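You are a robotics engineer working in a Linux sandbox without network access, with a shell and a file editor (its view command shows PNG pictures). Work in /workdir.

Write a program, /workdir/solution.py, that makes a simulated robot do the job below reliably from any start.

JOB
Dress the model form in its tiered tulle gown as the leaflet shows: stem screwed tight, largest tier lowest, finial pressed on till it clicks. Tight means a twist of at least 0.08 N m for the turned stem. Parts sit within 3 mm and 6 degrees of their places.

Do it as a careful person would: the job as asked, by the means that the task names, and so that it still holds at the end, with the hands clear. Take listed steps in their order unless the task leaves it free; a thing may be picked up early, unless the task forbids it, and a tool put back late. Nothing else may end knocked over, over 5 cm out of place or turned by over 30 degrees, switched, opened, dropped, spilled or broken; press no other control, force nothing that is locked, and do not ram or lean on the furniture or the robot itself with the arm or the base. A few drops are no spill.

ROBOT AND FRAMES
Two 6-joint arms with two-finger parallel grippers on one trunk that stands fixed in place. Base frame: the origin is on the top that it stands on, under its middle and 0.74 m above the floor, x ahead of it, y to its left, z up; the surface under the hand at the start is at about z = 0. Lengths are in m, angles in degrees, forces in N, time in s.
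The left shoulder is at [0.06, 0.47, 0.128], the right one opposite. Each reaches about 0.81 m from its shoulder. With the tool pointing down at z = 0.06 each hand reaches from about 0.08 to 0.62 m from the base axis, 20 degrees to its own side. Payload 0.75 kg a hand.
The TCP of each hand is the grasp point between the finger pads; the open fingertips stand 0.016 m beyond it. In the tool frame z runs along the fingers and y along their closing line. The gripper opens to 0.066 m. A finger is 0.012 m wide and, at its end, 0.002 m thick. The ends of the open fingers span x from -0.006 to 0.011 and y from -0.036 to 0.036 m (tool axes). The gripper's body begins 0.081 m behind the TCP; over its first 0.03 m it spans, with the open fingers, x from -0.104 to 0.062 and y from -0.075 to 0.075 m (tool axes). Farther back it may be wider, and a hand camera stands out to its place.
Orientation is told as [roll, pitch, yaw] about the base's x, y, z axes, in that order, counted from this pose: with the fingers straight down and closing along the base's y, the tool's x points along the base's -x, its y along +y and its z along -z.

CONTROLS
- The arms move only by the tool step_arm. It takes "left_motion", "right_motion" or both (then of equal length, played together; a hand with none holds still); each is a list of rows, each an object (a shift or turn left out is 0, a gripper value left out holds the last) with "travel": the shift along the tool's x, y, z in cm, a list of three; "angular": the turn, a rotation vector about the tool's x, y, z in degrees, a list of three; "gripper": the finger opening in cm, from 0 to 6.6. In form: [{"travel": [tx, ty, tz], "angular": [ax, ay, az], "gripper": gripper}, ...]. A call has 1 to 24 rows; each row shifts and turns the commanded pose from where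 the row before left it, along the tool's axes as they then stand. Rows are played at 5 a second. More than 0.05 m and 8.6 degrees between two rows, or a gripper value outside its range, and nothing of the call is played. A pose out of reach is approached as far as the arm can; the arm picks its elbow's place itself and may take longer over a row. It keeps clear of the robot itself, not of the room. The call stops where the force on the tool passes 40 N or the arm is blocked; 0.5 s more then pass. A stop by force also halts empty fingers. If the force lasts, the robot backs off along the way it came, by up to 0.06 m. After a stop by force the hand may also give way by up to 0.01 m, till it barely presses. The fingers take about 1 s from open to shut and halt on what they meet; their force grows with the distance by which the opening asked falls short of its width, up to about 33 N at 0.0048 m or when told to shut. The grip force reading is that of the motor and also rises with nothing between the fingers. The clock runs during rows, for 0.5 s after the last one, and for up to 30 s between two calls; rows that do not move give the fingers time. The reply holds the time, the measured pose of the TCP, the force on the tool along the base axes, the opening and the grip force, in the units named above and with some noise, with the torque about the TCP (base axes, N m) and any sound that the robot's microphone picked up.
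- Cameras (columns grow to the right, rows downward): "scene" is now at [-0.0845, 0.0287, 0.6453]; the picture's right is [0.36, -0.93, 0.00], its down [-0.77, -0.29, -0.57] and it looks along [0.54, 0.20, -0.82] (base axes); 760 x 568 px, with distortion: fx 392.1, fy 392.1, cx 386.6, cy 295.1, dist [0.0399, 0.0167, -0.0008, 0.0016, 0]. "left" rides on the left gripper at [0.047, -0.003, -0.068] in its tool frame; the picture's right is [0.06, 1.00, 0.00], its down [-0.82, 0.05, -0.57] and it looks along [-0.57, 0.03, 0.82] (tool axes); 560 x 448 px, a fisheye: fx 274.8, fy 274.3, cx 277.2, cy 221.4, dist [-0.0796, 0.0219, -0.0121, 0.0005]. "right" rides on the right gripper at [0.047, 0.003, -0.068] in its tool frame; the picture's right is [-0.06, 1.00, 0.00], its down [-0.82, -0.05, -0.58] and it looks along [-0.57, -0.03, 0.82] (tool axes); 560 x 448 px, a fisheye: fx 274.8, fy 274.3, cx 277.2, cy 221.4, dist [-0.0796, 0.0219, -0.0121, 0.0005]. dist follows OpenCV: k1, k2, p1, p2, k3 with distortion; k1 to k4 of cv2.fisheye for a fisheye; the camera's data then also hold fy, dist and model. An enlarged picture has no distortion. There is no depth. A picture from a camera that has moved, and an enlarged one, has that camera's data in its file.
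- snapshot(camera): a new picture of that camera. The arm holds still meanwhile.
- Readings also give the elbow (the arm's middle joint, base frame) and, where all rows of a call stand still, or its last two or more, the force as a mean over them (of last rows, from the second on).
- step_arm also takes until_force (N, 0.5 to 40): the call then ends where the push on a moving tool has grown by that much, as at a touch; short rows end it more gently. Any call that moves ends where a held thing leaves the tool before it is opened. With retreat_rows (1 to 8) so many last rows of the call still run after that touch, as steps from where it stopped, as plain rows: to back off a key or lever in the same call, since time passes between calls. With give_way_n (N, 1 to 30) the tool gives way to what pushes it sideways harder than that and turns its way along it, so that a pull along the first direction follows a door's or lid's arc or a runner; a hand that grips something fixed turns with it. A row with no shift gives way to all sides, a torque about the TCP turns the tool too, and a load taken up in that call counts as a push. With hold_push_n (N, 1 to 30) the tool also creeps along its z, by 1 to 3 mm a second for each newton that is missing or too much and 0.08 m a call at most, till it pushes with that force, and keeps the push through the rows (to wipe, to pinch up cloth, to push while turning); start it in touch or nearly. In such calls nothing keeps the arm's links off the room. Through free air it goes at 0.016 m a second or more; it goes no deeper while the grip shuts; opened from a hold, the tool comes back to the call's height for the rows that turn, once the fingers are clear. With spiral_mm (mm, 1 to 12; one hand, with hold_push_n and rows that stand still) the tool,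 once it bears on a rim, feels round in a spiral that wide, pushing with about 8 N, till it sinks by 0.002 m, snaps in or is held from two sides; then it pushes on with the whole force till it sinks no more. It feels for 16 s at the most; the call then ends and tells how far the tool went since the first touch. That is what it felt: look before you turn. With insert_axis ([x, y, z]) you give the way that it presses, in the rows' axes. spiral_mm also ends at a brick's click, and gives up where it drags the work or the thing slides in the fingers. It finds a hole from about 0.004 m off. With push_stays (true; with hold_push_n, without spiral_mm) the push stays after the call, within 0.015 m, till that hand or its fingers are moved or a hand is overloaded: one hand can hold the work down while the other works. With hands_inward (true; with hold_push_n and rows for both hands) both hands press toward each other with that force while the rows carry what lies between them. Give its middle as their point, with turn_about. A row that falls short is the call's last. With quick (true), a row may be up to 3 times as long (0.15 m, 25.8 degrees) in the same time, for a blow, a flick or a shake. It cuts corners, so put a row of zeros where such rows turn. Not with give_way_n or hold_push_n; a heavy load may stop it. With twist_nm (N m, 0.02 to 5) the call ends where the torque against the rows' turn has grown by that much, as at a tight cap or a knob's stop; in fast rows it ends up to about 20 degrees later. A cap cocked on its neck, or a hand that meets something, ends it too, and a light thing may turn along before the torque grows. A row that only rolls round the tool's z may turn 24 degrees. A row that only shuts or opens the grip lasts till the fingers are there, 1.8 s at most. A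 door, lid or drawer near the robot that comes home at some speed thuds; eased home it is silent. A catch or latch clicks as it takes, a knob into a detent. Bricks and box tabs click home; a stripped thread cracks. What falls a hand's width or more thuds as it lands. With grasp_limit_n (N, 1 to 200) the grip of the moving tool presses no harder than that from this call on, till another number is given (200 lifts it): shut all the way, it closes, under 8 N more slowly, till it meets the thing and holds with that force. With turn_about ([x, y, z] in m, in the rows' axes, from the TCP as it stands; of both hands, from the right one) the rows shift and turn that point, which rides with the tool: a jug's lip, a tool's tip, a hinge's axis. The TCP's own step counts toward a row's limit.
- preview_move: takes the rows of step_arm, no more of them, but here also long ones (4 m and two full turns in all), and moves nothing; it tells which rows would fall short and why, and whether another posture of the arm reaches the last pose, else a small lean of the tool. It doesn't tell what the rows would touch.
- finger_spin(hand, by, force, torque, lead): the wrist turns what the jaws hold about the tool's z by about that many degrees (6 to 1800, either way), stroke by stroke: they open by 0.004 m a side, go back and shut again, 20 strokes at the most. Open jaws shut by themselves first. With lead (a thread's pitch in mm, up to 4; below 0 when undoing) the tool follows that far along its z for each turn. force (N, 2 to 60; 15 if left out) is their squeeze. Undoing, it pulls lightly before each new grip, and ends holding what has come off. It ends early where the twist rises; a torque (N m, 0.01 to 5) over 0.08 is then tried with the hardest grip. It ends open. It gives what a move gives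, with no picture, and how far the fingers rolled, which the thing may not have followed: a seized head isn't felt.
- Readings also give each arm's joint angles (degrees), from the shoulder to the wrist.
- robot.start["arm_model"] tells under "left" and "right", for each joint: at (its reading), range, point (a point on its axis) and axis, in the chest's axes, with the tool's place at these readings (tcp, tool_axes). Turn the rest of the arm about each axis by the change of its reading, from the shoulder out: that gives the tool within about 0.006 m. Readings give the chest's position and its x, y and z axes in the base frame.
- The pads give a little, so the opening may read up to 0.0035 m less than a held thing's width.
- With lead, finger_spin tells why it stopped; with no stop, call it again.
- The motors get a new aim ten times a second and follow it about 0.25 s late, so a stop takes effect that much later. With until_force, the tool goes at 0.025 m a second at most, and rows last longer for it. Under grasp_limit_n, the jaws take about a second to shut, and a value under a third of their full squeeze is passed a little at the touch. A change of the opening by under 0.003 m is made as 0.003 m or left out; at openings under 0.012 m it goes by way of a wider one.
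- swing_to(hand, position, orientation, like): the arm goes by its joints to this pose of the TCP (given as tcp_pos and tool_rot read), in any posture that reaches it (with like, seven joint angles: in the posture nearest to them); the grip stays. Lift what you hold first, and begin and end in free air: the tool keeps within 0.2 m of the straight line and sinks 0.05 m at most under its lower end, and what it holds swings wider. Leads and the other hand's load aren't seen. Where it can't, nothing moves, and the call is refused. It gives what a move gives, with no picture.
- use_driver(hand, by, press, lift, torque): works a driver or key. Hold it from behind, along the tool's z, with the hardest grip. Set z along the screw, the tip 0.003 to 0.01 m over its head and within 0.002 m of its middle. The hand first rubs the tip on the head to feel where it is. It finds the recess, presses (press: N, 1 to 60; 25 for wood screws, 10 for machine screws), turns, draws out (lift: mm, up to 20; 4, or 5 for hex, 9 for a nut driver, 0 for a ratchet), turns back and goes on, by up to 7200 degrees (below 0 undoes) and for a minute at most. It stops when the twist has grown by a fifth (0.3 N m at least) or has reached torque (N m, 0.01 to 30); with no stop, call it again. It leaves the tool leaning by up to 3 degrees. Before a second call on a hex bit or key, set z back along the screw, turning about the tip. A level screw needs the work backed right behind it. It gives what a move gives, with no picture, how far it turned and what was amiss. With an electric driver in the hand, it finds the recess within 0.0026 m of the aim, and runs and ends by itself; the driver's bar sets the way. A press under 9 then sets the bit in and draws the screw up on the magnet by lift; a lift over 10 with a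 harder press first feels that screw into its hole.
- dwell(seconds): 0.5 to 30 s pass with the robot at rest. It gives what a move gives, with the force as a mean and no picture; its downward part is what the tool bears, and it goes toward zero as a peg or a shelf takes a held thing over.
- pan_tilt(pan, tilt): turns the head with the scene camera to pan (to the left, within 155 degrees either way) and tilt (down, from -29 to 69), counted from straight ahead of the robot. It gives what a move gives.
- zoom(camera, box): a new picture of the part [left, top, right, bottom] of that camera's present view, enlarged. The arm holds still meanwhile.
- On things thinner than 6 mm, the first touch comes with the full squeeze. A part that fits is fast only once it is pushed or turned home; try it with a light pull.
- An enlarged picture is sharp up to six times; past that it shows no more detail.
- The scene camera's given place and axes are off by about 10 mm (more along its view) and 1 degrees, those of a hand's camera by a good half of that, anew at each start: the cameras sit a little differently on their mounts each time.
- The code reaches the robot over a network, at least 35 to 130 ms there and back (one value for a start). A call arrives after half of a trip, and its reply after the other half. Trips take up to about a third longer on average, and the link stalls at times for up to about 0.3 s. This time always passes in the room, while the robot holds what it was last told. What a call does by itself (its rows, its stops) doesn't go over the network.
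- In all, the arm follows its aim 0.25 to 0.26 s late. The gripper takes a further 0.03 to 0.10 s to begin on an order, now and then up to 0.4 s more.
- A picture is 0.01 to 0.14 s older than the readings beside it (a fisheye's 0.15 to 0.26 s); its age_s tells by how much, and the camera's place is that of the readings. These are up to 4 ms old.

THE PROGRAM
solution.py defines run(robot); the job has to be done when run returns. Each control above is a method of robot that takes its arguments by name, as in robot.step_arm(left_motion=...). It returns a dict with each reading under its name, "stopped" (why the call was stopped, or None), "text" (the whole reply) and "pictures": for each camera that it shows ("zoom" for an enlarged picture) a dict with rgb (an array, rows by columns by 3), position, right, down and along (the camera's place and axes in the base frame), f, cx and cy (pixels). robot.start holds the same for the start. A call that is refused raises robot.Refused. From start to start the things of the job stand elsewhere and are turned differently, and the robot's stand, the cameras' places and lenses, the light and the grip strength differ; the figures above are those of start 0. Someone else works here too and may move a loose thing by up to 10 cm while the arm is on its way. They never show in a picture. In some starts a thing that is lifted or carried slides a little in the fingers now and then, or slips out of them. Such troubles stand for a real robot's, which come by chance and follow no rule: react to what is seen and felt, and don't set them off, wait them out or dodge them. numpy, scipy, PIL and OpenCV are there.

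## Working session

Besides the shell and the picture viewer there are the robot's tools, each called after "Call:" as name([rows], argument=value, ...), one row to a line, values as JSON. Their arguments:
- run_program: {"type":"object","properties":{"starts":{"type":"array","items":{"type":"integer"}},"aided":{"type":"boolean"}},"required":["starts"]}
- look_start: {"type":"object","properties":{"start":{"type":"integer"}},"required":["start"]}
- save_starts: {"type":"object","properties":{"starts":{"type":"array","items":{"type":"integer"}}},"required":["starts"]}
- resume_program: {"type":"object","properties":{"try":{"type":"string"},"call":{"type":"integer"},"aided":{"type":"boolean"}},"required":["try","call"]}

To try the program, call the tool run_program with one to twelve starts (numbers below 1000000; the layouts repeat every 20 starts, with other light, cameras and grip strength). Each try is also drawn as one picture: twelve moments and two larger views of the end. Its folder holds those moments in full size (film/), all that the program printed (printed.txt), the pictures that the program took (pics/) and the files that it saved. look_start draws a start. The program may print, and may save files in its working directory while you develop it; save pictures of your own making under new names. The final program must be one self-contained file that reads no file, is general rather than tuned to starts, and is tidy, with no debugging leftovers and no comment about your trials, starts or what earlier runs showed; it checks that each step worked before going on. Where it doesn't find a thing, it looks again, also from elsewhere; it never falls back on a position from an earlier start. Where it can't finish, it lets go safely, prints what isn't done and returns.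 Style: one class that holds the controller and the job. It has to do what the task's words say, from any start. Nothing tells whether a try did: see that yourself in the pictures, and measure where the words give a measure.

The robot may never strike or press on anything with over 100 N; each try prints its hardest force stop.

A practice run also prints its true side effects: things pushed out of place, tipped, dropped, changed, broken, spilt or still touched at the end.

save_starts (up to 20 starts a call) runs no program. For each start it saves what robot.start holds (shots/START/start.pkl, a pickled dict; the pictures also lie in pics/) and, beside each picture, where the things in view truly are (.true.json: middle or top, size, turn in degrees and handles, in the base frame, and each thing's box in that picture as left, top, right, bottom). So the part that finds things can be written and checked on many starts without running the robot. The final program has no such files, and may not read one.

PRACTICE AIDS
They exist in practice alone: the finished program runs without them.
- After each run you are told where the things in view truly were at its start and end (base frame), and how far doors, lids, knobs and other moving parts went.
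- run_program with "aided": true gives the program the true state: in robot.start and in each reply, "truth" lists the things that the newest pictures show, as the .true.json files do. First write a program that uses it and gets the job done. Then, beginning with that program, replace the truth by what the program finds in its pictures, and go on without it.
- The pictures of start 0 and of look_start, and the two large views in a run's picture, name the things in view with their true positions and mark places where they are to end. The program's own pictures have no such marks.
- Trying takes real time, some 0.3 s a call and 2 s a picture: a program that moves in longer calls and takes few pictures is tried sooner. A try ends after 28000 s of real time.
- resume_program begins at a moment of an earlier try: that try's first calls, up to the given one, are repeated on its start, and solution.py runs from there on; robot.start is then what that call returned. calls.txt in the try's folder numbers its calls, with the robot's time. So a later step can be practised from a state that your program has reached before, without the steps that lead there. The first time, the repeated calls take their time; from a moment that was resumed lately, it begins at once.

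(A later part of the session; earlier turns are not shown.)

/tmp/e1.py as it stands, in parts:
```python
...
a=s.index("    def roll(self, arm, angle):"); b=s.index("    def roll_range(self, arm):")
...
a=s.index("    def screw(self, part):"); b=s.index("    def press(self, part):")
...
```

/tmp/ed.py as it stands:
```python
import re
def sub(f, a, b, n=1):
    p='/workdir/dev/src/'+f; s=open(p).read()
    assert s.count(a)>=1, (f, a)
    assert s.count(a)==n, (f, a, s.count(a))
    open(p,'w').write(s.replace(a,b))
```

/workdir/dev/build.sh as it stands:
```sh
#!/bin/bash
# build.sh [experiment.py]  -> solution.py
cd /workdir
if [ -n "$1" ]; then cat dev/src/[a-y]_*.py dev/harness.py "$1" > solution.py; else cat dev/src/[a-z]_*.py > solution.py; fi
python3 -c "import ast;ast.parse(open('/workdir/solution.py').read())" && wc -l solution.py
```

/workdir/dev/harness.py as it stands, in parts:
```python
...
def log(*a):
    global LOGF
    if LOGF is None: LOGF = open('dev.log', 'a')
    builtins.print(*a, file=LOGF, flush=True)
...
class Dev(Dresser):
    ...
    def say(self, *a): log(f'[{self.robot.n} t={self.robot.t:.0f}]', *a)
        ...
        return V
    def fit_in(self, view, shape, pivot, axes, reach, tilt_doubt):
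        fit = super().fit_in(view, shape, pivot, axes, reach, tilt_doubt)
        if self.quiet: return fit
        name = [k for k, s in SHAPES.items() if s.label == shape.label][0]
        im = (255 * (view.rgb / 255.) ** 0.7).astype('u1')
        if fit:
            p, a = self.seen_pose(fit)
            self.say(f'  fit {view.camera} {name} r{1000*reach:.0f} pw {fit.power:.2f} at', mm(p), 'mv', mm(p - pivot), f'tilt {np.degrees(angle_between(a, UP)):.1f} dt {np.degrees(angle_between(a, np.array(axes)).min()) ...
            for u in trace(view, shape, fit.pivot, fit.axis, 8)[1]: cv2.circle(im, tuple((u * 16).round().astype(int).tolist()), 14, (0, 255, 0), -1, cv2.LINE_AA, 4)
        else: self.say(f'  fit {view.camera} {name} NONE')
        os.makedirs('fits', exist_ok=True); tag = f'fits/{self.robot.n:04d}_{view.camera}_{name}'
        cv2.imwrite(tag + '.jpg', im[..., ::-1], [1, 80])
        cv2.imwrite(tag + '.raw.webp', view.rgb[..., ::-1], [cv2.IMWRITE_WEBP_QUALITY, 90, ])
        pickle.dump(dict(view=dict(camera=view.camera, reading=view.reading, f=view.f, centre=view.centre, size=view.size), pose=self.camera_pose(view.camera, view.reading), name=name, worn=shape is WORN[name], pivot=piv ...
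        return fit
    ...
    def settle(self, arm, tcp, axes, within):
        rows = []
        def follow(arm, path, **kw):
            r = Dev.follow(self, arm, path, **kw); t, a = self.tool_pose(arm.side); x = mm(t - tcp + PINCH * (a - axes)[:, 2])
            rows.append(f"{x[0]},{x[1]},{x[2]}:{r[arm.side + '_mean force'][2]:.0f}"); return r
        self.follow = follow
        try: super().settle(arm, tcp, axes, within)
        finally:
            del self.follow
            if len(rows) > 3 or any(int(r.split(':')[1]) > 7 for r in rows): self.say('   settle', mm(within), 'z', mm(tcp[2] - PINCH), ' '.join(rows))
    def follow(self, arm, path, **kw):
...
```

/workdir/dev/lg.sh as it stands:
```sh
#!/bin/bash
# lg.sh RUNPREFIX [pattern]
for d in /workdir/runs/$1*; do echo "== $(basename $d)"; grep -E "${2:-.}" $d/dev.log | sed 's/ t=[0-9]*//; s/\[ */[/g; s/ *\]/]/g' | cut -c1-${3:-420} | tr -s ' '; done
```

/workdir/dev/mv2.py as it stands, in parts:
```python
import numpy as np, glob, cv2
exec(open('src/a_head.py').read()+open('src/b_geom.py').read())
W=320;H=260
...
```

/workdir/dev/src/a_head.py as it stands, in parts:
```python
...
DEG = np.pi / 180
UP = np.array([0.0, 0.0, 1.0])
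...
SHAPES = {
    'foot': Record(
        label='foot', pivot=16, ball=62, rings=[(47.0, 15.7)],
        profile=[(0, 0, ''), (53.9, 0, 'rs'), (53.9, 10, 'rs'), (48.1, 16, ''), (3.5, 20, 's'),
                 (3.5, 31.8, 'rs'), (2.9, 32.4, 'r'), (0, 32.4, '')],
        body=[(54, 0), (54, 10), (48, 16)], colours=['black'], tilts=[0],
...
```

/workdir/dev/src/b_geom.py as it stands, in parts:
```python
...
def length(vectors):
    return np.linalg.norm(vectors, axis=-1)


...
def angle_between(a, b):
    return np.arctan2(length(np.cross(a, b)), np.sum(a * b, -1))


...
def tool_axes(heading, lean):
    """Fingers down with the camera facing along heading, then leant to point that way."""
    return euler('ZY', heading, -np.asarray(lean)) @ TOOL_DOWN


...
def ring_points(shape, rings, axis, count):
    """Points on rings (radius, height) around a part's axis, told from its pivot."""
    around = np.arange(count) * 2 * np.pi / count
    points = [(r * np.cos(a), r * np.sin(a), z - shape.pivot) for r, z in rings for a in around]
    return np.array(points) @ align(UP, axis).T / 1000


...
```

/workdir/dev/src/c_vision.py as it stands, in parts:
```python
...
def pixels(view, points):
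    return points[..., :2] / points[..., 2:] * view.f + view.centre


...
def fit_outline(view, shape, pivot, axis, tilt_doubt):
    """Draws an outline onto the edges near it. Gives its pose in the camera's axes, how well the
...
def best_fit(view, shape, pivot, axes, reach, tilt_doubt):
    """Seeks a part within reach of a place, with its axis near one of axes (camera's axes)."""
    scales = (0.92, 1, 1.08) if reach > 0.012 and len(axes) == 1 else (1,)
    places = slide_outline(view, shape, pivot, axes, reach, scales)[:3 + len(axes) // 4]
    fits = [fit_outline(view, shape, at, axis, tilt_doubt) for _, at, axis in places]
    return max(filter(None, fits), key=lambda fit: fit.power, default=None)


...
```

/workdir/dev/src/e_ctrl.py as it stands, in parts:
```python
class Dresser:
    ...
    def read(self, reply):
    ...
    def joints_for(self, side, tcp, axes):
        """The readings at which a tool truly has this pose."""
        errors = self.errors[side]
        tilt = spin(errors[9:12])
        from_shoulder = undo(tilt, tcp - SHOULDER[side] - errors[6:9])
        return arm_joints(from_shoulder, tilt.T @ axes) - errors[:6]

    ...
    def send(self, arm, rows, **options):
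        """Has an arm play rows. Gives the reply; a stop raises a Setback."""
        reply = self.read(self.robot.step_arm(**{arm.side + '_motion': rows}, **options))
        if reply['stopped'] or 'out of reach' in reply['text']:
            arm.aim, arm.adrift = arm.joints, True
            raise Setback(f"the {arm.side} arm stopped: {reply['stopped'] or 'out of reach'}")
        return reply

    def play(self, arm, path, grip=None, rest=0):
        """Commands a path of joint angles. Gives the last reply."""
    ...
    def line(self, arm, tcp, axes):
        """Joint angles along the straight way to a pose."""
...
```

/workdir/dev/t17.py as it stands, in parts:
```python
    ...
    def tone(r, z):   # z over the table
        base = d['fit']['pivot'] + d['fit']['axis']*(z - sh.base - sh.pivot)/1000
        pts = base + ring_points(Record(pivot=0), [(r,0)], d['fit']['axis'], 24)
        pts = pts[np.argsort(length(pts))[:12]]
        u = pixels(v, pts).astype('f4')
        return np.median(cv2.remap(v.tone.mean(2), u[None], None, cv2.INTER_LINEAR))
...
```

View /workdir/view/a.png

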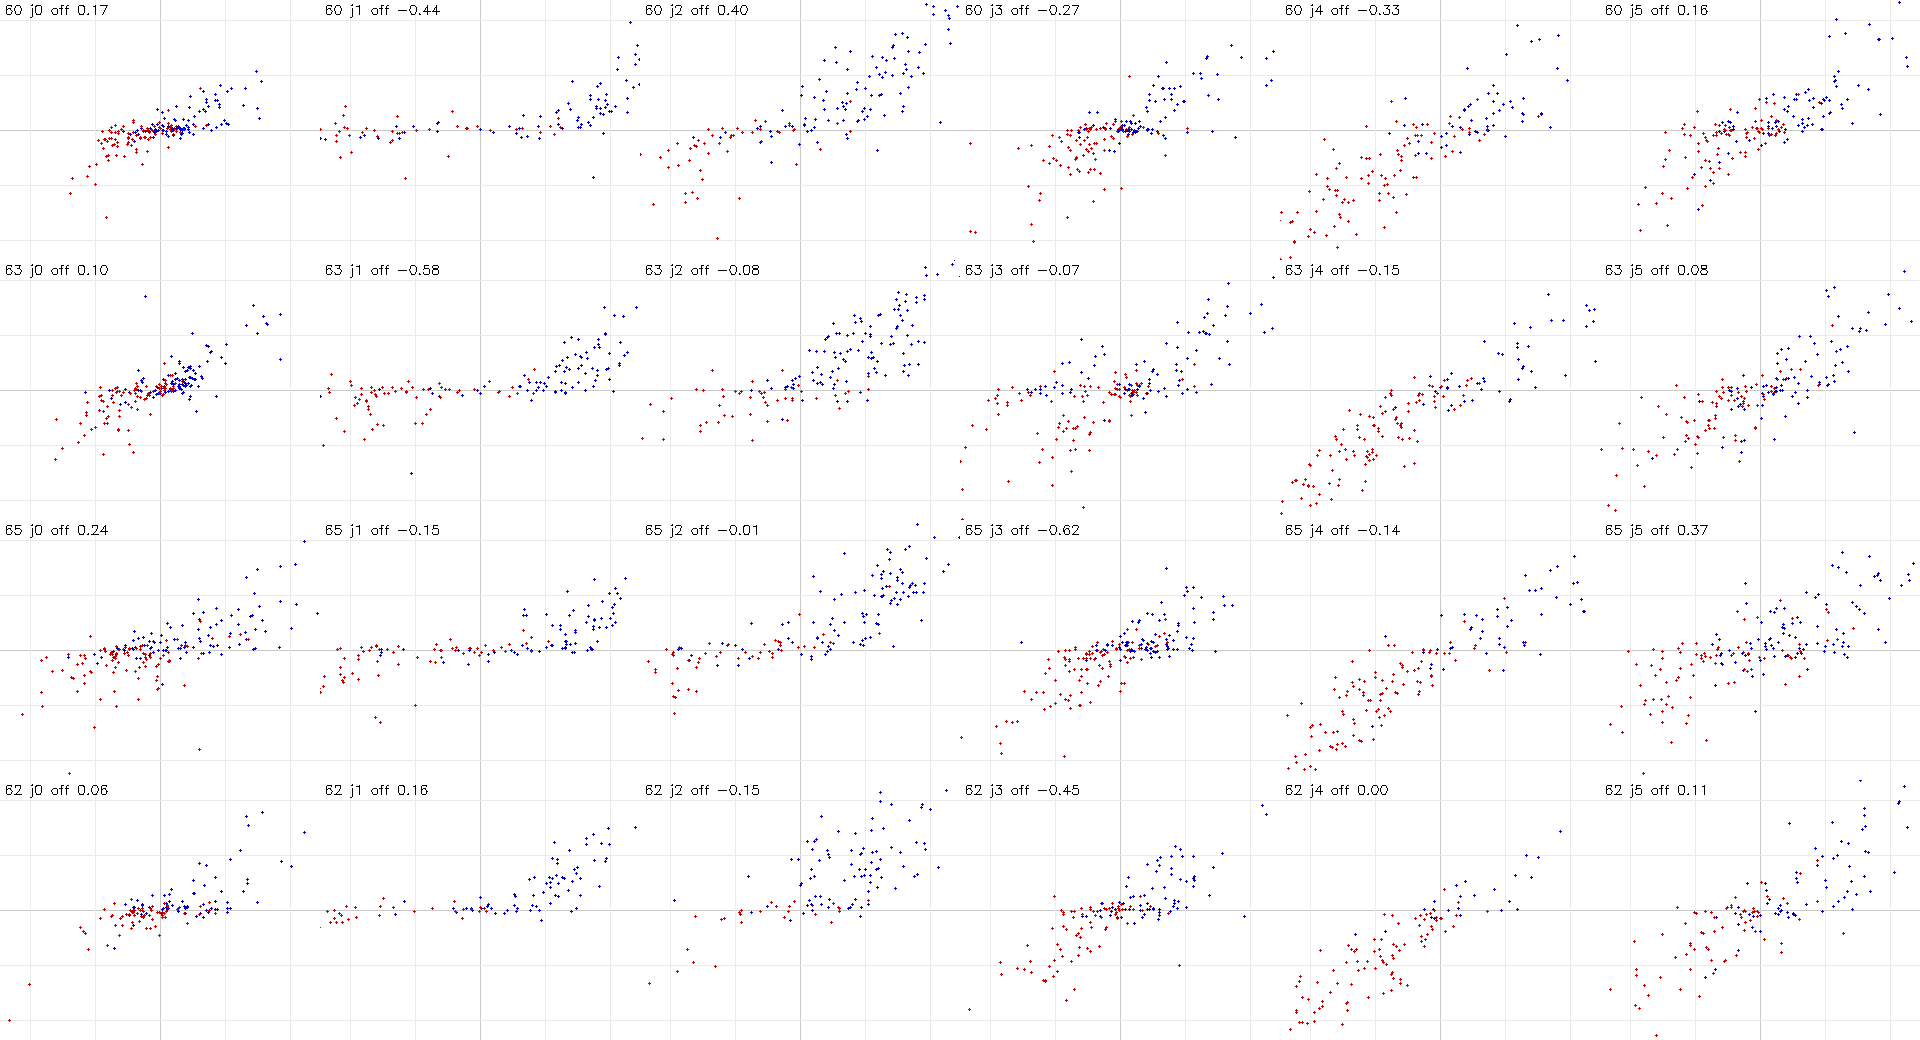

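```bash
cd /workdir/dev; cat > mv3.py <<'E'
import numpy as np, glob, cv2
exec(open('src/a_head.py').read()+open('src/b_geom.py').read())
W=320;H=300
D=[]
for f in sorted(glob.glob('/workdir/runs/034_start*/moves.txt')):
    M=np.loadtxt(f)
    q0,a0,s0,goal,aim,q=[M[:,4+6*i:10+6*i]/DEG for i in range(6)]; F=M[:,40:43]
    ok=(abs(goal-q0).max(1)<3)&(F[:,2]<3.5)
    for k in range(1,len(M)):
        if ok[k] and M[k,0]==M[k-1,0]+1 and M[k,1]==M[k-1,1] and F[k-1,2]<3.5 and abs(goal-q0)[k-1].max()<8: D.append([(q-q0)[k-1],(aim-a0)[k-1],(aim-a0)[k],(q-q0)[k],np.full(6,int(f[-12:-10]))])
D=np.array(D); print(D.shape)
rows=[[],[]]
for j in range(6):
    for r,sg in enumerate((1,-1)):
        s=D[sg*D[:,0,j]>0.15]
        im=np.full((H,W,3),255,'u1')
        for t in (-1,-.5,0,.5,1): cv2.line(im,(int(W/2+t*120),0),(int(W/2+t*120),H),(215,215,215)); cv2.line(im,(0,int(H/2-t*120)),(W,int(H/2-t*120)),(215,215,215))
        cv2.line(im,(W//2-140,H//2+140),(W//2+140,H//2-140),(150,255,150))
        sc=0.5 if j==1 else 1
        for x,y in zip(s[:,2,j],s[:,3,j]): cv2.circle(im,(int(W/2+x*120*sc),int(H/2-y*120*sc)),1,(200,0,0),-1)
        cv2.putText(im,f'j{j} last {sg}',(4,14),0,.45,(0,0,0)); rows[r].append(im)
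cv2.imwrite('/workdir/view/a.png',np.vstack([np.hstack(r) for r in rows]))
E
python3 mv3.py
```

```text
(1101, 5, 6)
```

View /workdir/view/a.png

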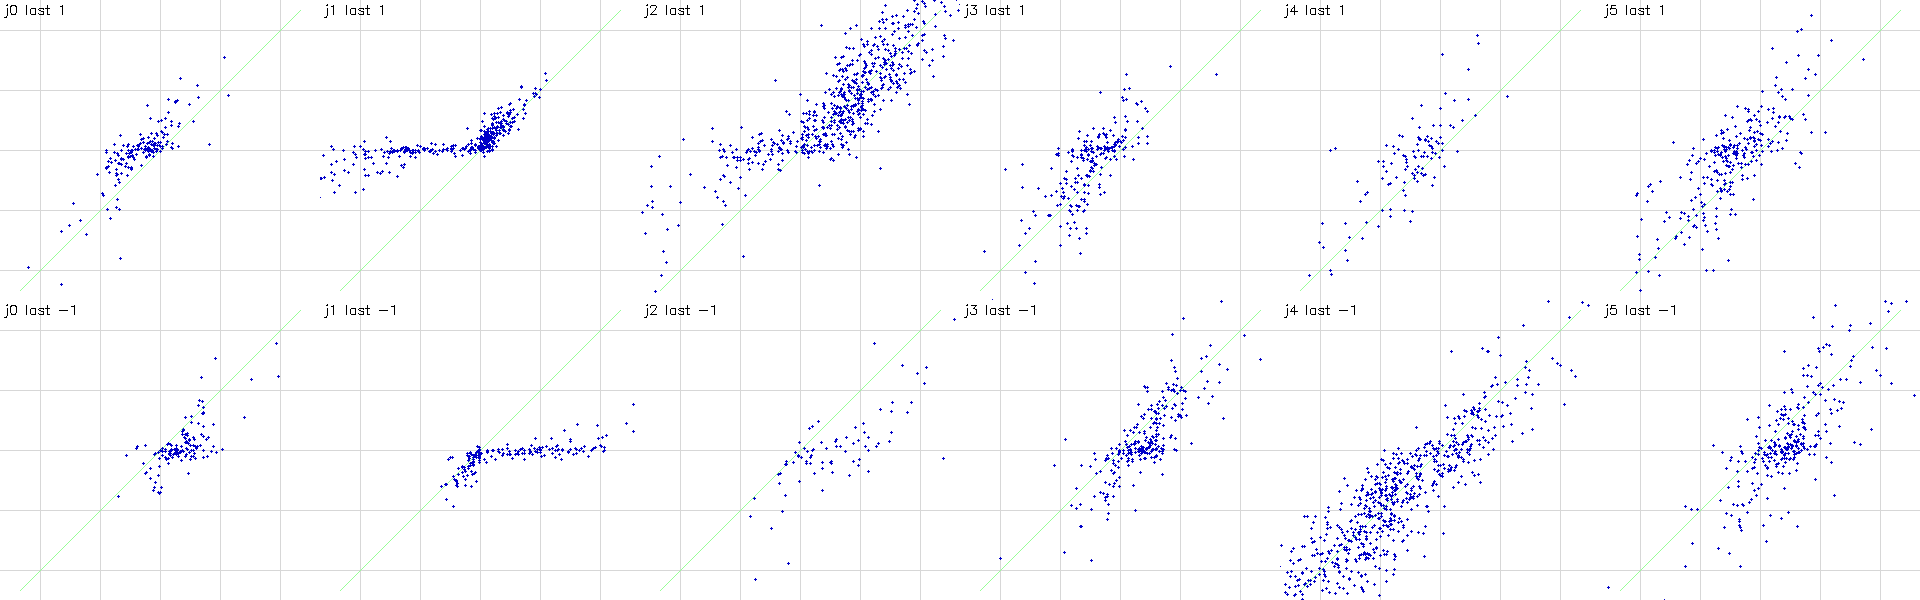

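```bash
cd /workdir/dev; cat >> mv3.py <<'E'
np.set_printoptions(precision=2,suppress=True,linewidth=200)
for j,sg in ((1,1),(2,1),(4,-1)):
    s=D[(sg*D[:,0,j]>0.2)&(sg*D[:,2,j]>0.2)]
    y=s[:,3,j]-s[:,2,j]; X=np.c_[s[:,0],s[:,1],s[:,2],np.ones(len(s))]
    w=np.linalg.lstsq(X,y,rcond=None)[0]; print(j,len(s),y.std().round(3),(y-X@w).std().round(3)); print('  pq',w[:6],'pa',w[6:12],'a',w[12:18],w[18].round(2))
s=D[(D[:,0,2]>0.2)&(D[:,2,2]>0.2)&(D[:,0,4]<-0.2)&(D[:,2,4]<-0.2)&(D[:,0,1]>0.1)&(D[:,2,1]>0.1)]
print(len(s)); print(np.corrcoef((s[:,3]-s[:,2]).T))
E
python3 mv3.py; grep -n "Counted\|still" /workdir/dev/*.py | head -5; head -c 1200 /workdir/start0/*.txt 2>/dev/null
```

```text
(1101, 5, 6)
1 106 0.147 0.131
  pq [ 0.14  0.07  0.11 -0.12  0.24 -0.06] pa [-0.11 -0.04 -0.03  0.15 -0.18  0.11] a [ 0.18  0.14  0.1  -0.11  0.18 -0.08] 0.12
2 527 0.244 0.229
  pq [ 0.08 -0.1  -0.06  0.02  0.1   0.05] pa [-0.12  0.02  0.03 -0.09 -0.17 -0.08] a [-0.02 -0.04 -0.04 -0.07  0.05  0.05] 0.02
4 531 0.247 0.231
  pq [-0.14  0.09 -0.1  -0.04 -0.31 -0.02] pa [ 0.16 -0.02  0.17  0.08  0.41  0.04] a [-0.01  0.02 -0.05  0.06 -0.13 -0.02] -0.04
112
[[ 1.    0.11 -0.04 -0.64  0.04  0.67]
 [ 0.11  1.   -0.67 -0.2   0.47  0.15]
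 [-0.04 -0.67  1.    0.13 -0.83 -0.01]
 [-0.64 -0.2   0.13  1.   -0.11 -0.83]
 [ 0.04  0.47 -0.83 -0.11  1.    0.05]
 [ 0.67  0.15 -0.01 -0.83  0.05  1.  ]]
/workdir/dev/e2.py:15:                a.go(p,R,still=3)
/workdir/dev/e3.py:19:        a.go(a.cp,grip=0,grasp_limit_n=12,still=2); a.show('gripped '+n); print(a.d['left_finger_force'])
/workdir/dev/e3.py:29:        a.go(p,Rs,still=2); a.show('side')
/workdir/dev/e3.py:33:        a.go(p,Ru,still=2); a.show('under')
/workdir/dev/e3.py:37:        settle(a,pg+[0,0,0.01],R); settle(a,pg,R,n=2); a.go(a.cp,grip=0.05,still=2)
```

```bash
cd /workdir/dev; cat > mv4.py <<'E'
import numpy as np, glob
exec(open('src/a_head.py').read()+open('src/b_geom.py').read())
np.set_printoptions(precision=2,suppress=True,linewidth=200)
for j,sg in ((2,1),(4,-1)):
  P={1:[],2:[],3:[]};S=[]
  for f in sorted(glob.glob('/workdir/runs/034_start*/moves.txt')):
    M=np.loadtxt(f)
    q0,a0,s0,goal,aim,q=[M[:,4+6*i:10+6*i]/DEG for i in range(6)]; F=M[:,40:43]
    ok=(sg*(aim-a0)[:,j]>0.5)&(F[:,2]<3.5)&(abs(goal-q0).max(1)<8); lag=(aim-q)[:,j]
    S.append(lag[ok].std())
    for k in range(3,len(M)):
        for d in (1,2,3):
            if ok[k-d:k+1].all() and M[k,0]==M[k-d,0]+d: P[d].append((lag[k]-lag[k-d],(aim-a0)[k,j],lag[k]-lag[ok].mean(),lag[k-d]-lag[ok].mean()))
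  print(j,np.array(S))
  for d in P:
    a=np.array(P[d]); print('  d',d,len(a),'sd diff',a[:,0].std().round(3),'corr',np.corrcoef(a[:,2],a[:,3])[0,1].round(2))
  a=np.array(P[1])
  for lo,hi in ((.5,.8),(.8,1.3),(1.3,2.2),(2.2,8)):
    s=a[(abs(a[:,1])>lo)&(abs(a[:,1])<hi)]; print('  size',lo,hi,len(s),s[:,0].mean().round(2),s[:,0].std().round(3))
E
python3 mv4.py
```

```text
2 [0.43 0.35 0.38 0.33 0.44 0.33 0.38 0.4 ]
  d 1 461 sd diff 0.246 corr 0.8
  d 2 213 sd diff 0.33 corr 0.62
  d 3 118 sd diff 0.348 corr 0.56
  size 0.5 0.8 135 -0.02 0.205
  size 0.8 1.3 91 -0.01 0.264
  size 1.3 2.2 118 0.01 0.294
  size 2.2 8 117 -0.01 0.219
4 [0.36 0.27 0.25 0.24 0.39 0.31 0.31 0.32]
  d 1 469 sd diff 0.246 corr 0.69
  d 2 217 sd diff 0.298 corr 0.52
  d 3 113 sd diff 0.297 corr 0.45
  size 0.5 0.8 129 0.03 0.245
  size 0.8 1.3 100 0.0 0.252
  size 1.3 2.2 68 0.05 0.252
  size 2.2 8 172 0.01 0.241
```

```bash
cd /workdir/dev; cat > e40.py <<'E'
@guard
def run(robot):
    D=Dev(robot); arm=D.arms['left']; R=D.robot
    tcp,axes=np.array([0.3,0.4,0.36]),tool_axes(0,0)
    def series(tag,rest,wait=0,step=0.004,n=28):
        L=[]
        for rep in range(2):
            D.play(arm,[D.joints_for('left',tcp,axes)]); D.play(arm,[D.joints_for('left',tcp-0.02*UP,axes)])
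            lag=[]
            for k in range(n):
                D.play(arm,[D.joints_for('left',tcp-(0.02+step*(k+1))*UP,axes)],rest=rest)
                if wait: D.read(R.dwell(seconds=wait))
                lag.append((arm.aim-arm.joints)/DEG)
            L.append(np.diff(lag,axis=0))
        D.say(tag,np.vstack(L).std(0))
    series('rest0',0); series('rest2',2); series('rest6',6); series('dwell',0,2.0)
    for tag,f in (('dwellonly',lambda: D.read(R.dwell(seconds=2))),('stillrows',lambda: D.send(arm,[{'travel':[0,0,0]}]*3))):
        Q=[]
        for k in range(20): f(); Q.append(arm.joints/DEG)
        D.say(tag,np.std(Q,0),np.diff(Q,axis=0).std(0))
E
./build.sh dev/e40.py
```

```text
1797 solution.py
```

Call:
run_program(starts=[60])

```text
start 60: the program ran to its end; ended at 509 s after 336 calls; force stops 0; side effects: none; picture: runs/035_start60/film.png
truly, at the start (base frame, m): model form foot middle [0.288, 0.11, 0.017], turned -93.0 degrees; hoop cage middle [0.185, -0.145, 0.038], turned 103.0 degrees; largest tulle tier middle [0.391, 0.477, 0.056], turned -140.0 degrees; large tulle tier middle [0.442, 0.234, 0.046], turned 90.0 degrees; medium tulle tier middle [0.421, -0.078, 0.04], turned -79.0 degrees; small tulle tier middle [0.444, 0.072, 0.033], turned 84.0 degrees; satin sash middle [0.279, 0.29, 0.014], turned 141.0 degrees; model bodice middle [0.134, 0.168, 0.04], turned 169.0 degrees; neck ruff middle [0.18, 0.36, 0.006], turned 26.0 degrees; pearl choker middle [0.125, 0.066, 0.004], turned -38.0 degrees; turned stem middle [0.263, 0.007, 0.014], turned 19.0 degrees; neck finial middle [0.199, 0.258, 0.01], turned -110.0 degrees; double bearing middle [0.295, -0.25, 0.015], turned -90.0 degrees; half bearing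 middle [0.22, -0.25, 0.008], turned -90.0 degrees; double bearing middle [0.295, -0.306, 0.015], turned -90.0 degrees; half bearing middle [0.22, -0.306, 0.008], turned -90.0 degrees
truly, at the end (base frame, m): model form foot middle [0.288, 0.11, 0.017], turned -93.0 degrees; hoop cage middle [0.185, -0.145, 0.038], turned 103.0 degrees; largest tulle tier middle [0.391, 0.477, 0.056], turned -140.0 degrees; large tulle tier middle [0.442, 0.234, 0.046], turned 90.0 degrees; medium tulle tier middle [0.421, -0.078, 0.04], turned -79.0 degrees; small tulle tier middle [0.444, 0.072, 0.033], turned 84.0 degrees; satin sash middle [0.279, 0.29, 0.014], turned 141.0 degrees; model bodice middle [0.134, 0.168, 0.04], turned 169.0 degrees; neck ruff middle [0.18, 0.36, 0.006], turned 26.0 degrees; pearl choker middle [0.125, 0.066, 0.004], turned -38.0 degrees; turned stem middle [0.263, 0.007, 0.014], turned 19.0 degrees; neck finial middle [0.199, 0.258, 0.01], turned -110.0 degrees; double bearing middle [0.295, -0.25, 0.015], turned -90.0 degrees; chalk cartridge middle [0.395, 0.635, 0.022], turned 90.0 degrees; half bearing middle [0.22, -0.25, 0.008], turned -90.0 degrees; double bearing middle [0.295, -0.306, 0.015], turned -90.0 degrees
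```

```bash
cd /workdir/dev; ./lg.sh 035
```

```text
== 035_start60
[60] rest0 [0.065 0.098 0.181 0.031 0.116 0.064]
[120] rest2 [0.047 0.09 0.166 0.031 0.126 0.049]
[180] rest6 [0.051 0.083 0.166 0.019 0.121 0.061]
[296] dwell [0.049 0.089 0.16 0.023 0.114 0.061]
[316] dwellonly [0.021 0.121 0.083 0.026 0.081 0.052] [0.021 0.025 0.036 0.018 0.051 0.03]
[336] stillrows [0.014 0.04 0.02 0.014 0.029 0.013] [0.005 0.015 0.015 0.006 0.021 0.005]
```

```bash
cd /workdir/dev; cat > e40.py <<'E'
@guard
def run(robot):
    D=Dev(robot); arm=D.arms['left']; R=D.robot
    tcp,axes=np.array([0.3,0.4,0.36]),tool_axes(0,0)
    def series(tag,rows,n=22,**kw):
        D.play(arm,[D.joints_for('left',tcp,axes)]); D.play(arm,[D.joints_for('left',tcp-0.02*UP,axes)])
        lag=[]; step=sum(r['travel'][2] for r in rows)/100
        for k in range(n):
            D.send(arm,rows,**kw); arm.aim=D.joints_for('left',tcp-(0.02+step*(k+1))*UP,axes)
            lag.append((arm.aim-arm.joints)/DEG)
        D.say(tag,np.diff(lag,axis=0).std(0),' '.join(f'{100*l[2]:.0f}' for l in lag))
    T=lambda mm,n:[{'travel':[0,0,mm/10]}]*n
    series('4x1',T(4,1)); series('4x1',T(4,1)); series('2x1',T(2,1)); series('1x1',T(1,1)); series('1x4',T(1,4)); series('.4x10',T(.4,10)); series('.17x24',T(.17,24)); series('.08x24',T(.08,24))
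    series('4x1 uf',T(4,1),until_force=30); series('10x1',T(10,1),n=14)
E
./build.sh dev/e40.py
```

```text
1791 solution.py
```

Call:
run_program(starts=[60])

```text
start 60: the program ran to its end; ended at 446 s after 232 calls; force stops 0; side effects: none; picture: runs/036_start60/film.png
truly, at the start (base frame, m): model form foot middle [0.288, 0.11, 0.017], turned -93.0 degrees; hoop cage middle [0.185, -0.145, 0.038], turned 103.0 degrees; largest tulle tier middle [0.391, 0.477, 0.056], turned -140.0 degrees; large tulle tier middle [0.442, 0.234, 0.046], turned 90.0 degrees; medium tulle tier middle [0.421, -0.078, 0.04], turned -79.0 degrees; small tulle tier middle [0.444, 0.072, 0.033], turned 84.0 degrees; satin sash middle [0.279, 0.29, 0.014], turned 141.0 degrees; model bodice middle [0.134, 0.168, 0.04], turned 169.0 degrees; neck ruff middle [0.18, 0.36, 0.006], turned 26.0 degrees; pearl choker middle [0.125, 0.066, 0.004], turned -38.0 degrees; turned stem middle [0.263, 0.007, 0.014], turned 19.0 degrees; neck finial middle [0.199, 0.258, 0.01], turned -110.0 degrees; double bearing middle [0.295, -0.25, 0.015], turned -90.0 degrees; half bearing middle [0.22, -0.25, 0.008], turned -90.0 degrees; double bearing middle [0.295, -0.306, 0.015], turned -90.0 degrees; half bearing middle [0.22, -0.306, 0.008], turned -90.0 degrees
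truly, at the end (base frame, m): model form foot middle [0.288, 0.11, 0.017], turned -93.0 degrees; hoop cage middle [0.185, -0.145, 0.038], turned 103.0 degrees; largest tulle tier middle [0.391, 0.477, 0.056], turned -140.0 degrees; large tulle tier middle [0.442, 0.234, 0.046], turned 90.0 degrees; medium tulle tier middle [0.421, -0.078, 0.04], turned -79.0 degrees; small tulle tier middle [0.444, 0.072, 0.033], turned 84.0 degrees; satin sash middle [0.279, 0.29, 0.014], turned 141.0 degrees; model bodice middle [0.134, 0.168, 0.04], turned 169.0 degrees; neck ruff middle [0.18, 0.36, 0.006], turned 26.0 degrees; pearl choker middle [0.125, 0.066, 0.004], turned -38.0 degrees; turned stem middle [0.263, 0.007, 0.014], turned 19.0 degrees; neck finial middle [0.199, 0.258, 0.01], turned -110.0 degrees; chalk cartridge middle [0.395, 0.635, 0.022], turned 90.0 degrees; double bearing middle [0.295, -0.25, 0.015], turned -90.0 degrees; half bearing middle [0.22, -0.25, 0.008], turned -90.0 degrees; chalk puffer middle [0.315, 0.71, 0.022], turned -90.0 degrees
```

```bash
cd /workdir/dev; ./lg.sh 036
```

```text
== 036_start60
[24] 4x1 [0.07 0.109 0.19 0.03 0.103 0.067] 11 -5 26 43 26 64 65 41 30 24 16 46 51 47 66 71 48 32 49 27 20 42
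[48] 4x1 [0.058 0.084 0.163 0.034 0.137 0.054] 42 29 38 32 21 67 57 51 46 26 48 37 13 23 38 32 23 36 47 29 34 19
[72] 2x1 [0.054 0.097 0.172 0.038 0.115 0.048] -36 -39 -26 7 20 37 30 16 30 31 22 1 40 50 25 55 43 46 49 76 75 72
[96] 1x1 [0.069 0.054 0.127 0.015 0.109 0.086] 63 47 47 62 58 45 43 18 41 22 43 32 28 33 39 43 47 62 60 74 73 66
[120] 1x4 [0.063 0.104 0.208 0.023 0.121 0.062] 16 19 28 69 24 8 17 49 42 13 19 53 46 52 17 24 42 32 29 27 35 47
[144] .4x10 [0.09 0.076 0.165 0.031 0.166 0.089] 39 14 42 20 42 29 51 49 50 36 58 43 49 42 34 34 13 43 35 28 36 22
[168] .17x24 [0.083 0.059 0.17 0.037 0.128 0.082] 6 -19 -14 -47 -55 -81 -103 -88 -131 -114 -152 -180 -184 -191 -190 -206 -218 -252 -258 -272 -260 -266
[192] .08x24 [0.082 0.053 0.131 0.027 0.107 0.081] -399 -384 -402 -404 -430 -435 -443 -472 -459 -473 -464 -489 -497 -502 -500 -521 -536 -556 -549 -551 -574 -596
[216] 4x1 uf [0.067 0.087 0.151 0.016 0.092 0.066] -643 -603 -592 -580 -575 -554 -549 -555 -539 -538 -550 -565 -558 -519 -524 -505 -517 -520 -513 -518 -494 -480
[232] 10x1 [0.044 0.114 0.105 0.036 0.123 0.045] -566 -574 -543 -530 -507 -501 -494 -470 -465 -449 -438 -422 -421 -424
```

```bash
cd /workdir/dev; rm -rf src_bak3; cp -r src src_bak3; python3 - <<'E'
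s=open('harness.py').read()
s=s.replace("""        self.follow = follow
        try: super().settle(arm, tcp, axes, within)
        finally:
            del self.follow
""","""        old = self.__dict__.get('follow'); self.follow = follow
        try: super().settle(arm, tcp, axes, within)
        finally:
            del self.follow
            if old: self.follow = old
""")
open('harness.py','w').write(s)
E
cat > t30.py <<'E'
import glob,pickle,sys
exec(open('src/a_head.py').read()+open('src/b_geom.py').read()+open('src/c_vision.py').read()+open('src/d_colour.py').read())
np.set_printoptions(precision=2,suppress=True,linewidth=200)
def load(f):
    d=pickle.load(open(f,'rb')); rgb=cv2.imread(f[:-4]+'.raw.webp')[...,::-1]
    v=Record(**d['view'],place=d['pose'][0],axes=d['pose'][1],rgb=rgb,blurred={},fields={},tone=np.log(rgb+np.float32(25)))
    return d,v
if __name__=='__main__':
    fs=[f for f in sorted(glob.glob('/workdir/runs/034*/fits/*_foot.pkl')) if 'scene' not in f]
    base=SHAPES['foot']
    for f in fs:
        d,v=load(f)
        if not d['fit'] or d['fit']['power']<0.4: continue
        sh=Record(**{**vars(base),'rings':[]}); up=UP@v.axes
        fit=fit_outline(v,sh,d['fit']['pivot'],up,0.002)
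        out=[]
        for r in np.arange(46,48.6,0.2):
          for z in np.arange(14,18.1,0.25):
            pts=fit.pivot+ring_points(base,[(r,z)],fit.axis,180); u=pixels(v,pts).astype('f4')
            t=cv2.remap(v.tone[...,0],u[None],None,cv2.INTER_LINEAR)[0]; out.append((np.sort(t)[60:].mean(),r,z))
        b=max(out); print(f[-33:-4],d['reach'],'pw %.2f'%fit.power,'dist %.0f'%(1000*length(fit.pivot)),'view %.0f'%np.degrees(angle_between(-fit.pivot,up)),'z %.1f'%(1000*(v.place+v.axes@fit.pivot)[2]),np.array(b))
E
python3 t30.py
```

```text
_start60/fits/0028_right_foot 0.045 pw 0.58 dist 345 view 54 z 12.3 [ 4.76 48.6  18.  ]
_start60/fits/0029_right_foot 0.005 pw 0.57 dist 346 view 54 z 11.8 [ 4.81 48.6  16.5 ]
4_start60/fits/0296_left_foot 0.006 pw 0.43 dist 156 view 16 z 15.9 [ 5.24 46.8  15.75]
_start61/fits/0034_right_foot 0.02 pw 0.72 dist 308 view 40 z 15.9 [ 4.77 48.6  17.75]
_start61/fits/0038_right_foot 0.02 pw 0.55 dist 321 view 53 z 15.9 [ 4.71 48.6  18.  ]
4_start61/fits/0122_left_foot 0.006 pw 0.47 dist 175 view 15 z 16.1 [ 5.28 46.8  15.75]
4_start62/fits/0205_left_foot 0.006 pw 0.48 dist 178 view 18 z 17.1 [ 5.36 47.   14.75]
4_start62/fits/0214_left_foot 0.006 pw 0.47 dist 171 view 18 z 16.4 [ 5.37 46.8  15.75]
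_start63/fits/0030_right_foot 0.03 pw 0.43 dist 334 view 56 z 16.8 [ 4.58 47.6  14.  ]
_start63/fits/0038_right_foot 0.02 pw 0.56 dist 415 view 61 z 10.0 [ 4.86 48.6  16.  ]
4_start63/fits/0270_left_foot 0.006 pw 0.42 dist 147 view 15 z 16.1 [ 5.23 46.8  15.75]
_start63/fits/0475_right_foot 0.004 pw 0.36 dist 374 view 57 z 14.3 [ 4.8 48.6 14.5]
_start64/fits/0042_right_foot 0.02 pw 0.61 dist 299 view 39 z 16.2 [ 5.03 48.6  17.5 ]
4_start64/fits/0065_left_foot 0.02 pw 0.65 dist 317 view 48 z 16.9 [ 5.  47.2 14.5]
4_start64/fits/0186_left_foot 0.006 pw 0.37 dist 168 view 17 z 16.6 [ 5.18 47.4  14.  ]
4_start64/fits/0195_left_foot 0.006 pw 0.42 dist 168 view 15 z 16.6 [ 5.18 46.8  15.5 ]
4_start64/fits/0204_left_foot 0.006 pw 0.44 dist 169 view 17 z 16.5 [ 5.2 46.8 15.5]
4_start64/fits/0213_left_foot 0.006 pw 0.42 dist 171 view 15 z 16.5 [ 5.25 46.8  15.5 ]
4_start64/fits/0221_left_foot 0.006 pw 0.45 dist 169 view 16 z 16.3 [ 5.29 46.8  15.5 ]
4_start64/fits/0228_left_foot 0.006 pw 0.38 dist 167 view 18 z 16.6 [ 5.12 47.4  14.  ]
4_start65/fits/0388_left_foot 0.006 pw 0.44 dist 169 view 17 z 15.7 [ 5.39 46.8  15.5 ]
4_start65/fits/0396_left_foot 0.006 pw 0.44 dist 164 view 18 z 16.6 [ 5.32 47.   14.5 ]
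4_start65/fits/0407_left_foot 0.006 pw 0.42 dist 163 view 17 z 16.4 [ 5.35 47.   14.5 ]
4_start66/fits/0327_left_foot 0.006 pw 0.49 dist 160 view 17 z 16.5 [ 5.28 46.8  15.75]
_start67/fits/0030_right_foot 0.03 pw 0.52 dist 250 view 27 z 16.1 [ 4.89 47.4  14.25]
_start67/fits/0031_right_foot 0.005 pw 0.47 dist 250 view 27 z 16.6 [ 4.99 47.4  14.  ]
_start67/fits/0036_right_foot 0.02 pw 0.52 dist 270 view 31 z 16.7 [ 4.71 48.6  18.  ]
_start67/fits/0044_right_foot 0.02 pw 0.59 dist 225 view 35 z 16.5 [ 4.98 47.2  14.25]
4_start67/fits/0336_left_foot 0.006 pw 0.45 dist 146 view 15 z 17.4 [ 5.21 47.   14.75]
```

```bash
cd /workdir/dev; python3 - <<'E'
import sys; sys.path.insert(0,'/tmp')
from ed import sub
sub('a_head.py',"rings=[(47.0, 15.7)]","rings=[(46.85, 15.6)]")
sub('a_head.py',"(48.1, 16, ''), (3.5, 20, 's')","(48.1, 15.2, ''), (3.5, 20, 's')")
E
cat > t31.py <<'E'
from t30 import *
fs=sorted(glob.glob('/workdir/runs/034*/fits/*_foot.pkl'))
base=SHAPES['foot']; nostud=Record(**{**vars(base),'profile':base.profile[:4]+[(0,20,'')]})
for f in fs:
    d,v=load(f); out=[]
    if d['fit']: out.append('%.2f %s'%(d['fit']['power'],np.round(1000*(v.place+v.axes@d['fit']['pivot']),1)))
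    for sh in (base,nostud):
        fit=best_fit(v,sh,(d['pivot']-v.place)@v.axes,np.atleast_2d(d['axes'])@v.axes,d['reach'],d['tilt_doubt'])
        out.append('%.2f %s t%.1f'%(fit.power,np.round(1000*(v.place+v.axes@fit.pivot),1),np.degrees(angle_between(v.axes@fit.axis,UP))) if fit else 'none')
    print(f[28:-9].replace('/fits/',' '),' | '.join(out))
E
python3 t31.py
```

```text
ts/0013_scene 0.60 [300.9 104.   17.1] | 0.59 [297.1 103.   22.2] t1.3 | 0.57 [298.2 103.3  21.7] t0.1
ts/0028_right 0.67 [286.1 109.   11.1] | 0.45 [286.5 108.9  11.6] t2.8 | 0.43 [287.6 107.5  14.4] t1.0
ts/0029_right 0.57 [285.8 110.8  10.6] | 0.41 [286.1 110.7  11.2] t2.0 | 0.39 [285.3 113.3   8.6] t3.0
ts/0045_scene 0.60 [289.7 108.1  13.5] | 0.60 [286.1 107.2  18.5] t0.2 | 0.58 [287.2 107.4  18. ] t1.2
ts/0079_scene 0.60 [299.7 105.   12.9] | 0.59 [296.1 104.1  17.9] t0.3 | 0.57 [297.1 104.3  17.6] t1.2
ts/0296_left 0.46 [297.2 103.9  16.2] | 0.50 [296.8 104.1  15.8] t0.5 | 0.57 [296.9 104.1  15.9] t0.1
ts/0012_scene 0.65 [236.9 126.4   9.9] | 0.60 [235.1 125.5  12.7] t1.0 | 0.61 [235.1 125.5  13. ] t1.0
ts/0034_right 0.73 [241.1 113.6  15.5] | 0.63 [241.  113.5  15.2] t0.4 | 0.61 [240.6 113.2  16.2] t0.5
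ts/0038_right 0.58 [243.2 116.   13. ] | 0.38 [243.6 113.3  16.2] t0.2 | 0.42 [243.5 112.9  16.8] t0.3
ts/0048_scene 0.62 [244.7 113.9  13.7] | 0.59 [242.7 113.   16.8] t0.4 | 0.60 [242.7 112.9  17.1] t0.3
ts/0077_scene 0.61 [245.  107.6  13.4] | 0.59 [243.  106.7  16.6] t0.3 | 0.62 [242.9 106.7  16.9] t0.2
ts/0122_left 0.51 [242.9 106.4  16.3] | 0.52 [242.8 106.5  16.1] t0.4 | 0.58 [242.8 106.5  16.1] t0.2
ts/0012_scene 0.62 [193.5 159.2  12.2] | 0.57 [192.3 158.4  14.1] t0.7 | 0.56 [192.5 158.4  14. ] t0.8
ts/0071_scene 0.63 [192.3 179.3  13.4] | 0.58 [190.9 178.3  15.6] t0.5 | 0.59 [191.  178.3  16.5] t0.8
ts/0205_left 0.49 [189.3 176.9  17. ] | 0.51 [189.2 177.   16.8] t0.9 | 0.57 [189.1 176.9  16.9] t0.5
ts/0214_left 0.53 [189.5 177.8  16.8] | 0.50 [189.4 178.   16.5] t0.1 | 0.57 [189.4 178.   16.5] t0.2
ts/0012_scene 0.63 [259.5  69.1  23.9] | 0.55 [257.2  68.5  27.6] t0.4 | 0.60 [256.8  68.5  29. ] t1.0
ts/0030_right 0.45 [261.2  88.7  10.1] | 0.32 [259.1 111.5  -7.9] t4.6 | 0.36 [259.  111.8  -8.6] t5.1
ts/0031_right 0.36 [261.2  89.1  10.9] | 0.25 [262.   83.8  13.6] t1.8 | 0.26 [260.8  92.8   7.1] t2.2
ts/0038_right 0.54 [249.4  87.5   9.7] | 0.43 [250.6  86.9  11.7] t1.7 | 0.42 [237.3 106.9  -5.7] t6.2
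ts/0047_scene 0.59 [257.3  79.7  15.7] | 0.58 [256.   79.2  17.2] t0.2 | 0.59 [255.8  79.2  18.6] t1.0
ts/0086_scene 0.58 [286.1  80.1  16.6] | 0.57 [285.4  79.8  17. ] t0.3 | 0.60 [285.1  79.8  18.3] t0.9
ts/0270_left 0.44 [287.1  79.7  16.4] | 0.45 [286.9  79.9  16.2] t0.9 | 0.51 [286.8  79.9  16.1] t0.7
ts/0444_scene 0.03 [283.4  72.6  26.2] | 0.02 [287.6  84.    8.2] t0.6 | 0.01 [284.2  69.6  11. ] t0.9
ts/0446_left 0.12 [287.5  77.3  35.1] | 0.06 [287.4  77.2  35.2] t3.0 | 0.07 [286.9  76.1  35.6] t3.1
ts/0448_left 0.11 [295.7  74.5  32.7] | 0.09 [294.9  72.7  30.8] t5.3 | 0.06 [296.2  79.6  27.6] t8.0
ts/0460_scene 0.29 [14.8 -0.5 12.5] | 0.26 [17.9 -1.   1.1] t0.8 | 0.25 [14.9 -1.6 12.6] t4.6
ts/0463_left 0.14 [175.4 -93.1  46.8] | 0.08 [176.2 -96.6  42.9] t0.9 | 0.08 [175.8 -87.4  44.3] t1.1
ts/0475_right 0.45 [163.6 190.   12.9] | 0.27 [163.8 189.4  13.7] t1.0 | 0.28 [164.4 188.1  14.7] t0.9
ts/0012_scene 0.58 [309.   34.7  20.1] | 0.59 [305.   34.4  25.4] t1.5 | 0.56 [306.2  34.5  24.8] t2.4
ts/0042_right 0.70 [312.1  58.9  14.7] | 0.53 [312.2  58.7  14.8] t0.8 | 0.51 [312.3  58.4  15.4] t0.5
ts/0048_scene 0.57 [314.7  57.5  13.9] | 0.60 [311.5  57.1  17.7] t0.4 | 0.55 [312.7  57.2  17.1] t1.0
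ts/0065_left 0.67 [319.1  53.6  16.6] | 0.52 [319.   53.7  16.4] t0.7 | 0.48 [318.9  53.6  16.6] t0.8
ts/0076_scene 0.61 [319.8  54.   17.2] | 0.60 [318.2  53.7  18.1] t0.3 | 0.60 [318.2  53.8  18.2] t0.3
ts/0085_scene 0.63 [319.7  54.   17.2] | 0.60 [318.2  53.7  18.1] t0.3 | 0.57 [319.5  53.9  17.4] t1.1
ts/0144_left 0.21 [317.3  55.9  11.6] | 0.50 [319.6  54.3  16.5] t0.4 | 0.56 [319.6  54.3  16.5] t0.3
ts/0169_scene 0.57 [321.1  53.9  15. ] | 0.60 [318.5  53.5  17.7] t0.4 | 0.58 [319.7  53.7  17.3] t0.9
ts/0186_left 0.46 [319.7  54.3  17. ] | 0.48 [319.5  54.2  16.7] t0.6 | 0.55 [319.5  54.2  16.7] t0.2
ts/0195_left 0.45 [319.4  53.6  16.5] | 0.49 [319.6  54.   16.6] t0.7 | 0.53 [319.7  54.   16.6] t0.3
ts/0204_left 0.46 [319.8  54.4  16.4] | 0.49 [319.7  54.3  16.5] t0.3 | 0.53 [319.7  54.3  16.5] t0.2
ts/0213_left 0.45 [319.   53.9  16.3] | 0.46 [319.5  54.   16.3] t0.7 | 0.53 [319.6  54.   16.5] t0.2
ts/0221_left 0.46 [319.7  54.2  16.4] | 0.49 [319.6  54.   16.3] t0.4 | 0.55 [319.5  54.   16.2] t0.2
ts/0228_left 0.49 [319.8  54.1  16.8] | 0.48 [319.6  54.   16.4] t0.4 | 0.56 [319.6  54.   16.5] t0.1
ts/0012_scene 0.55 [ 75.4 227.2  16.2] | 0.61 [ 74.9 226.2  17.3] t0.4 | 0.62 [ 74.8 226.2  17.3] t0.4
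ts/0073_scene 0.60 [ 85.4 227.3  16.1] | 0.60 [ 84.5 226.6  16.8] t0.4 | 0.61 [ 84.5 226.6  16.8] t0.4
ts/0329_left 0.26 [ 85.8 229.2  11.5] | 0.51 [ 85.6 226.4  15.3] t0.6 | 0.55 [ 85.6 226.4  15.5] t0.4
ts/0365_scene 0.59 [ 85.1 227.4  15.9] | 0.60 [ 84.5 226.7  16.1] t0.6 | 0.62 [ 84.5 226.7  16.2] t0.5
ts/0388_left 0.47 [ 85.6 226.5  15.8] | 0.46 [ 85.8 226.5  15.6] t0.5 | 0.52 [ 85.7 226.5  15.7] t0.6
ts/0396_left 0.45 [ 85.  226.6  16.4] | 0.44 [ 85.1 226.7  16.3] t0.3 | 0.51 [ 85.  226.7  16.3] t0.2
ts/0407_left 0.45 [ 85.1 226.6  16.4] | 0.44 [ 85.2 226.6  16.3] t0.0 | 0.50 [ 85.2 226.6  16.3] t0.3
ts/0012_scene 0.61 [268.2  66.7  18.2] | 0.58 [265.8  66.2  21.4] t0.3 | 0.59 [266.1  66.2  21.9] t0.9
ts/0069_scene 0.61 [274.4  72.6  15.4] | 0.57 [273.   72.2  16.7] t0.4 | 0.60 [273.4  72.3  17.2] t1.0
ts/0327_left 0.53 [273.8  72.5  16.3] | 0.54 [273.9  72.6  16.4] t0.6 | 0.59 [274.   72.7  16.5] t0.2
ts/0012_scene 0.60 [228.5 -45.4  15.8] | 0.60 [227.5 -45.4  16.2] t0.6 | 0.61 [227.5 -45.4  16.3] t0.5
ts/0030_right 0.61 [237.7 -36.4  15.7] | 0.51 [237.6 -37.2  16.6] t0.5 | 0.47 [237.8 -37.1  16.2] t0.8
ts/0031_right 0.50 [238.1 -36.7  16.1] | 0.50 [237.6 -37.9  17.6] t0.5 | 0.51 [237.5 -37.9  17.6] t0.5
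ts/0036_right 0.52 [237.8 -36.4  16.2] | 0.46 [237.9 -36.5  16. ] t0.5 | 0.43 [238.2 -36.2  15.4] t0.9
ts/0041_right 0.37 [220.8 -24.9   1.6] | 0.31 [217.7 -22.7  -1.4] t4.8 | 0.36 [217.9 -22.9  -1.3] t4.9
ts/0044_right 0.61 [236.9 -36.5  16.4] | 0.49 [236.5 -36.7  16.4] t0.4 | 0.49 [236.6 -36.5  16.2] t0.6
ts/0047_scene 0.59 [236.8 -36.8  16.6] | 0.60 [235.9 -36.8  16.9] t0.6 | 0.61 [235.9 -36.8  17. ] t0.6
ts/0073_scene 0.60 [223.4 -41.5  16.4] | 0.60 [222.4 -41.5  17. ] t0.6 | 0.62 [222.4 -41.5  17. ] t0.5
ts/0328_left 0.36 [221.  -40.1  15.3] | 0.48 [221.2 -41.1  17.5] t0.4 | 0.54 [221.2 -41.1  17.4] t0.3
ts/0336_left 0.46 [221.  -41.1  17.3] | 0.50 [221.7 -41.1  17.2] t0.8 | 0.56 [221.6 -41.2  17.2] t0.5
```

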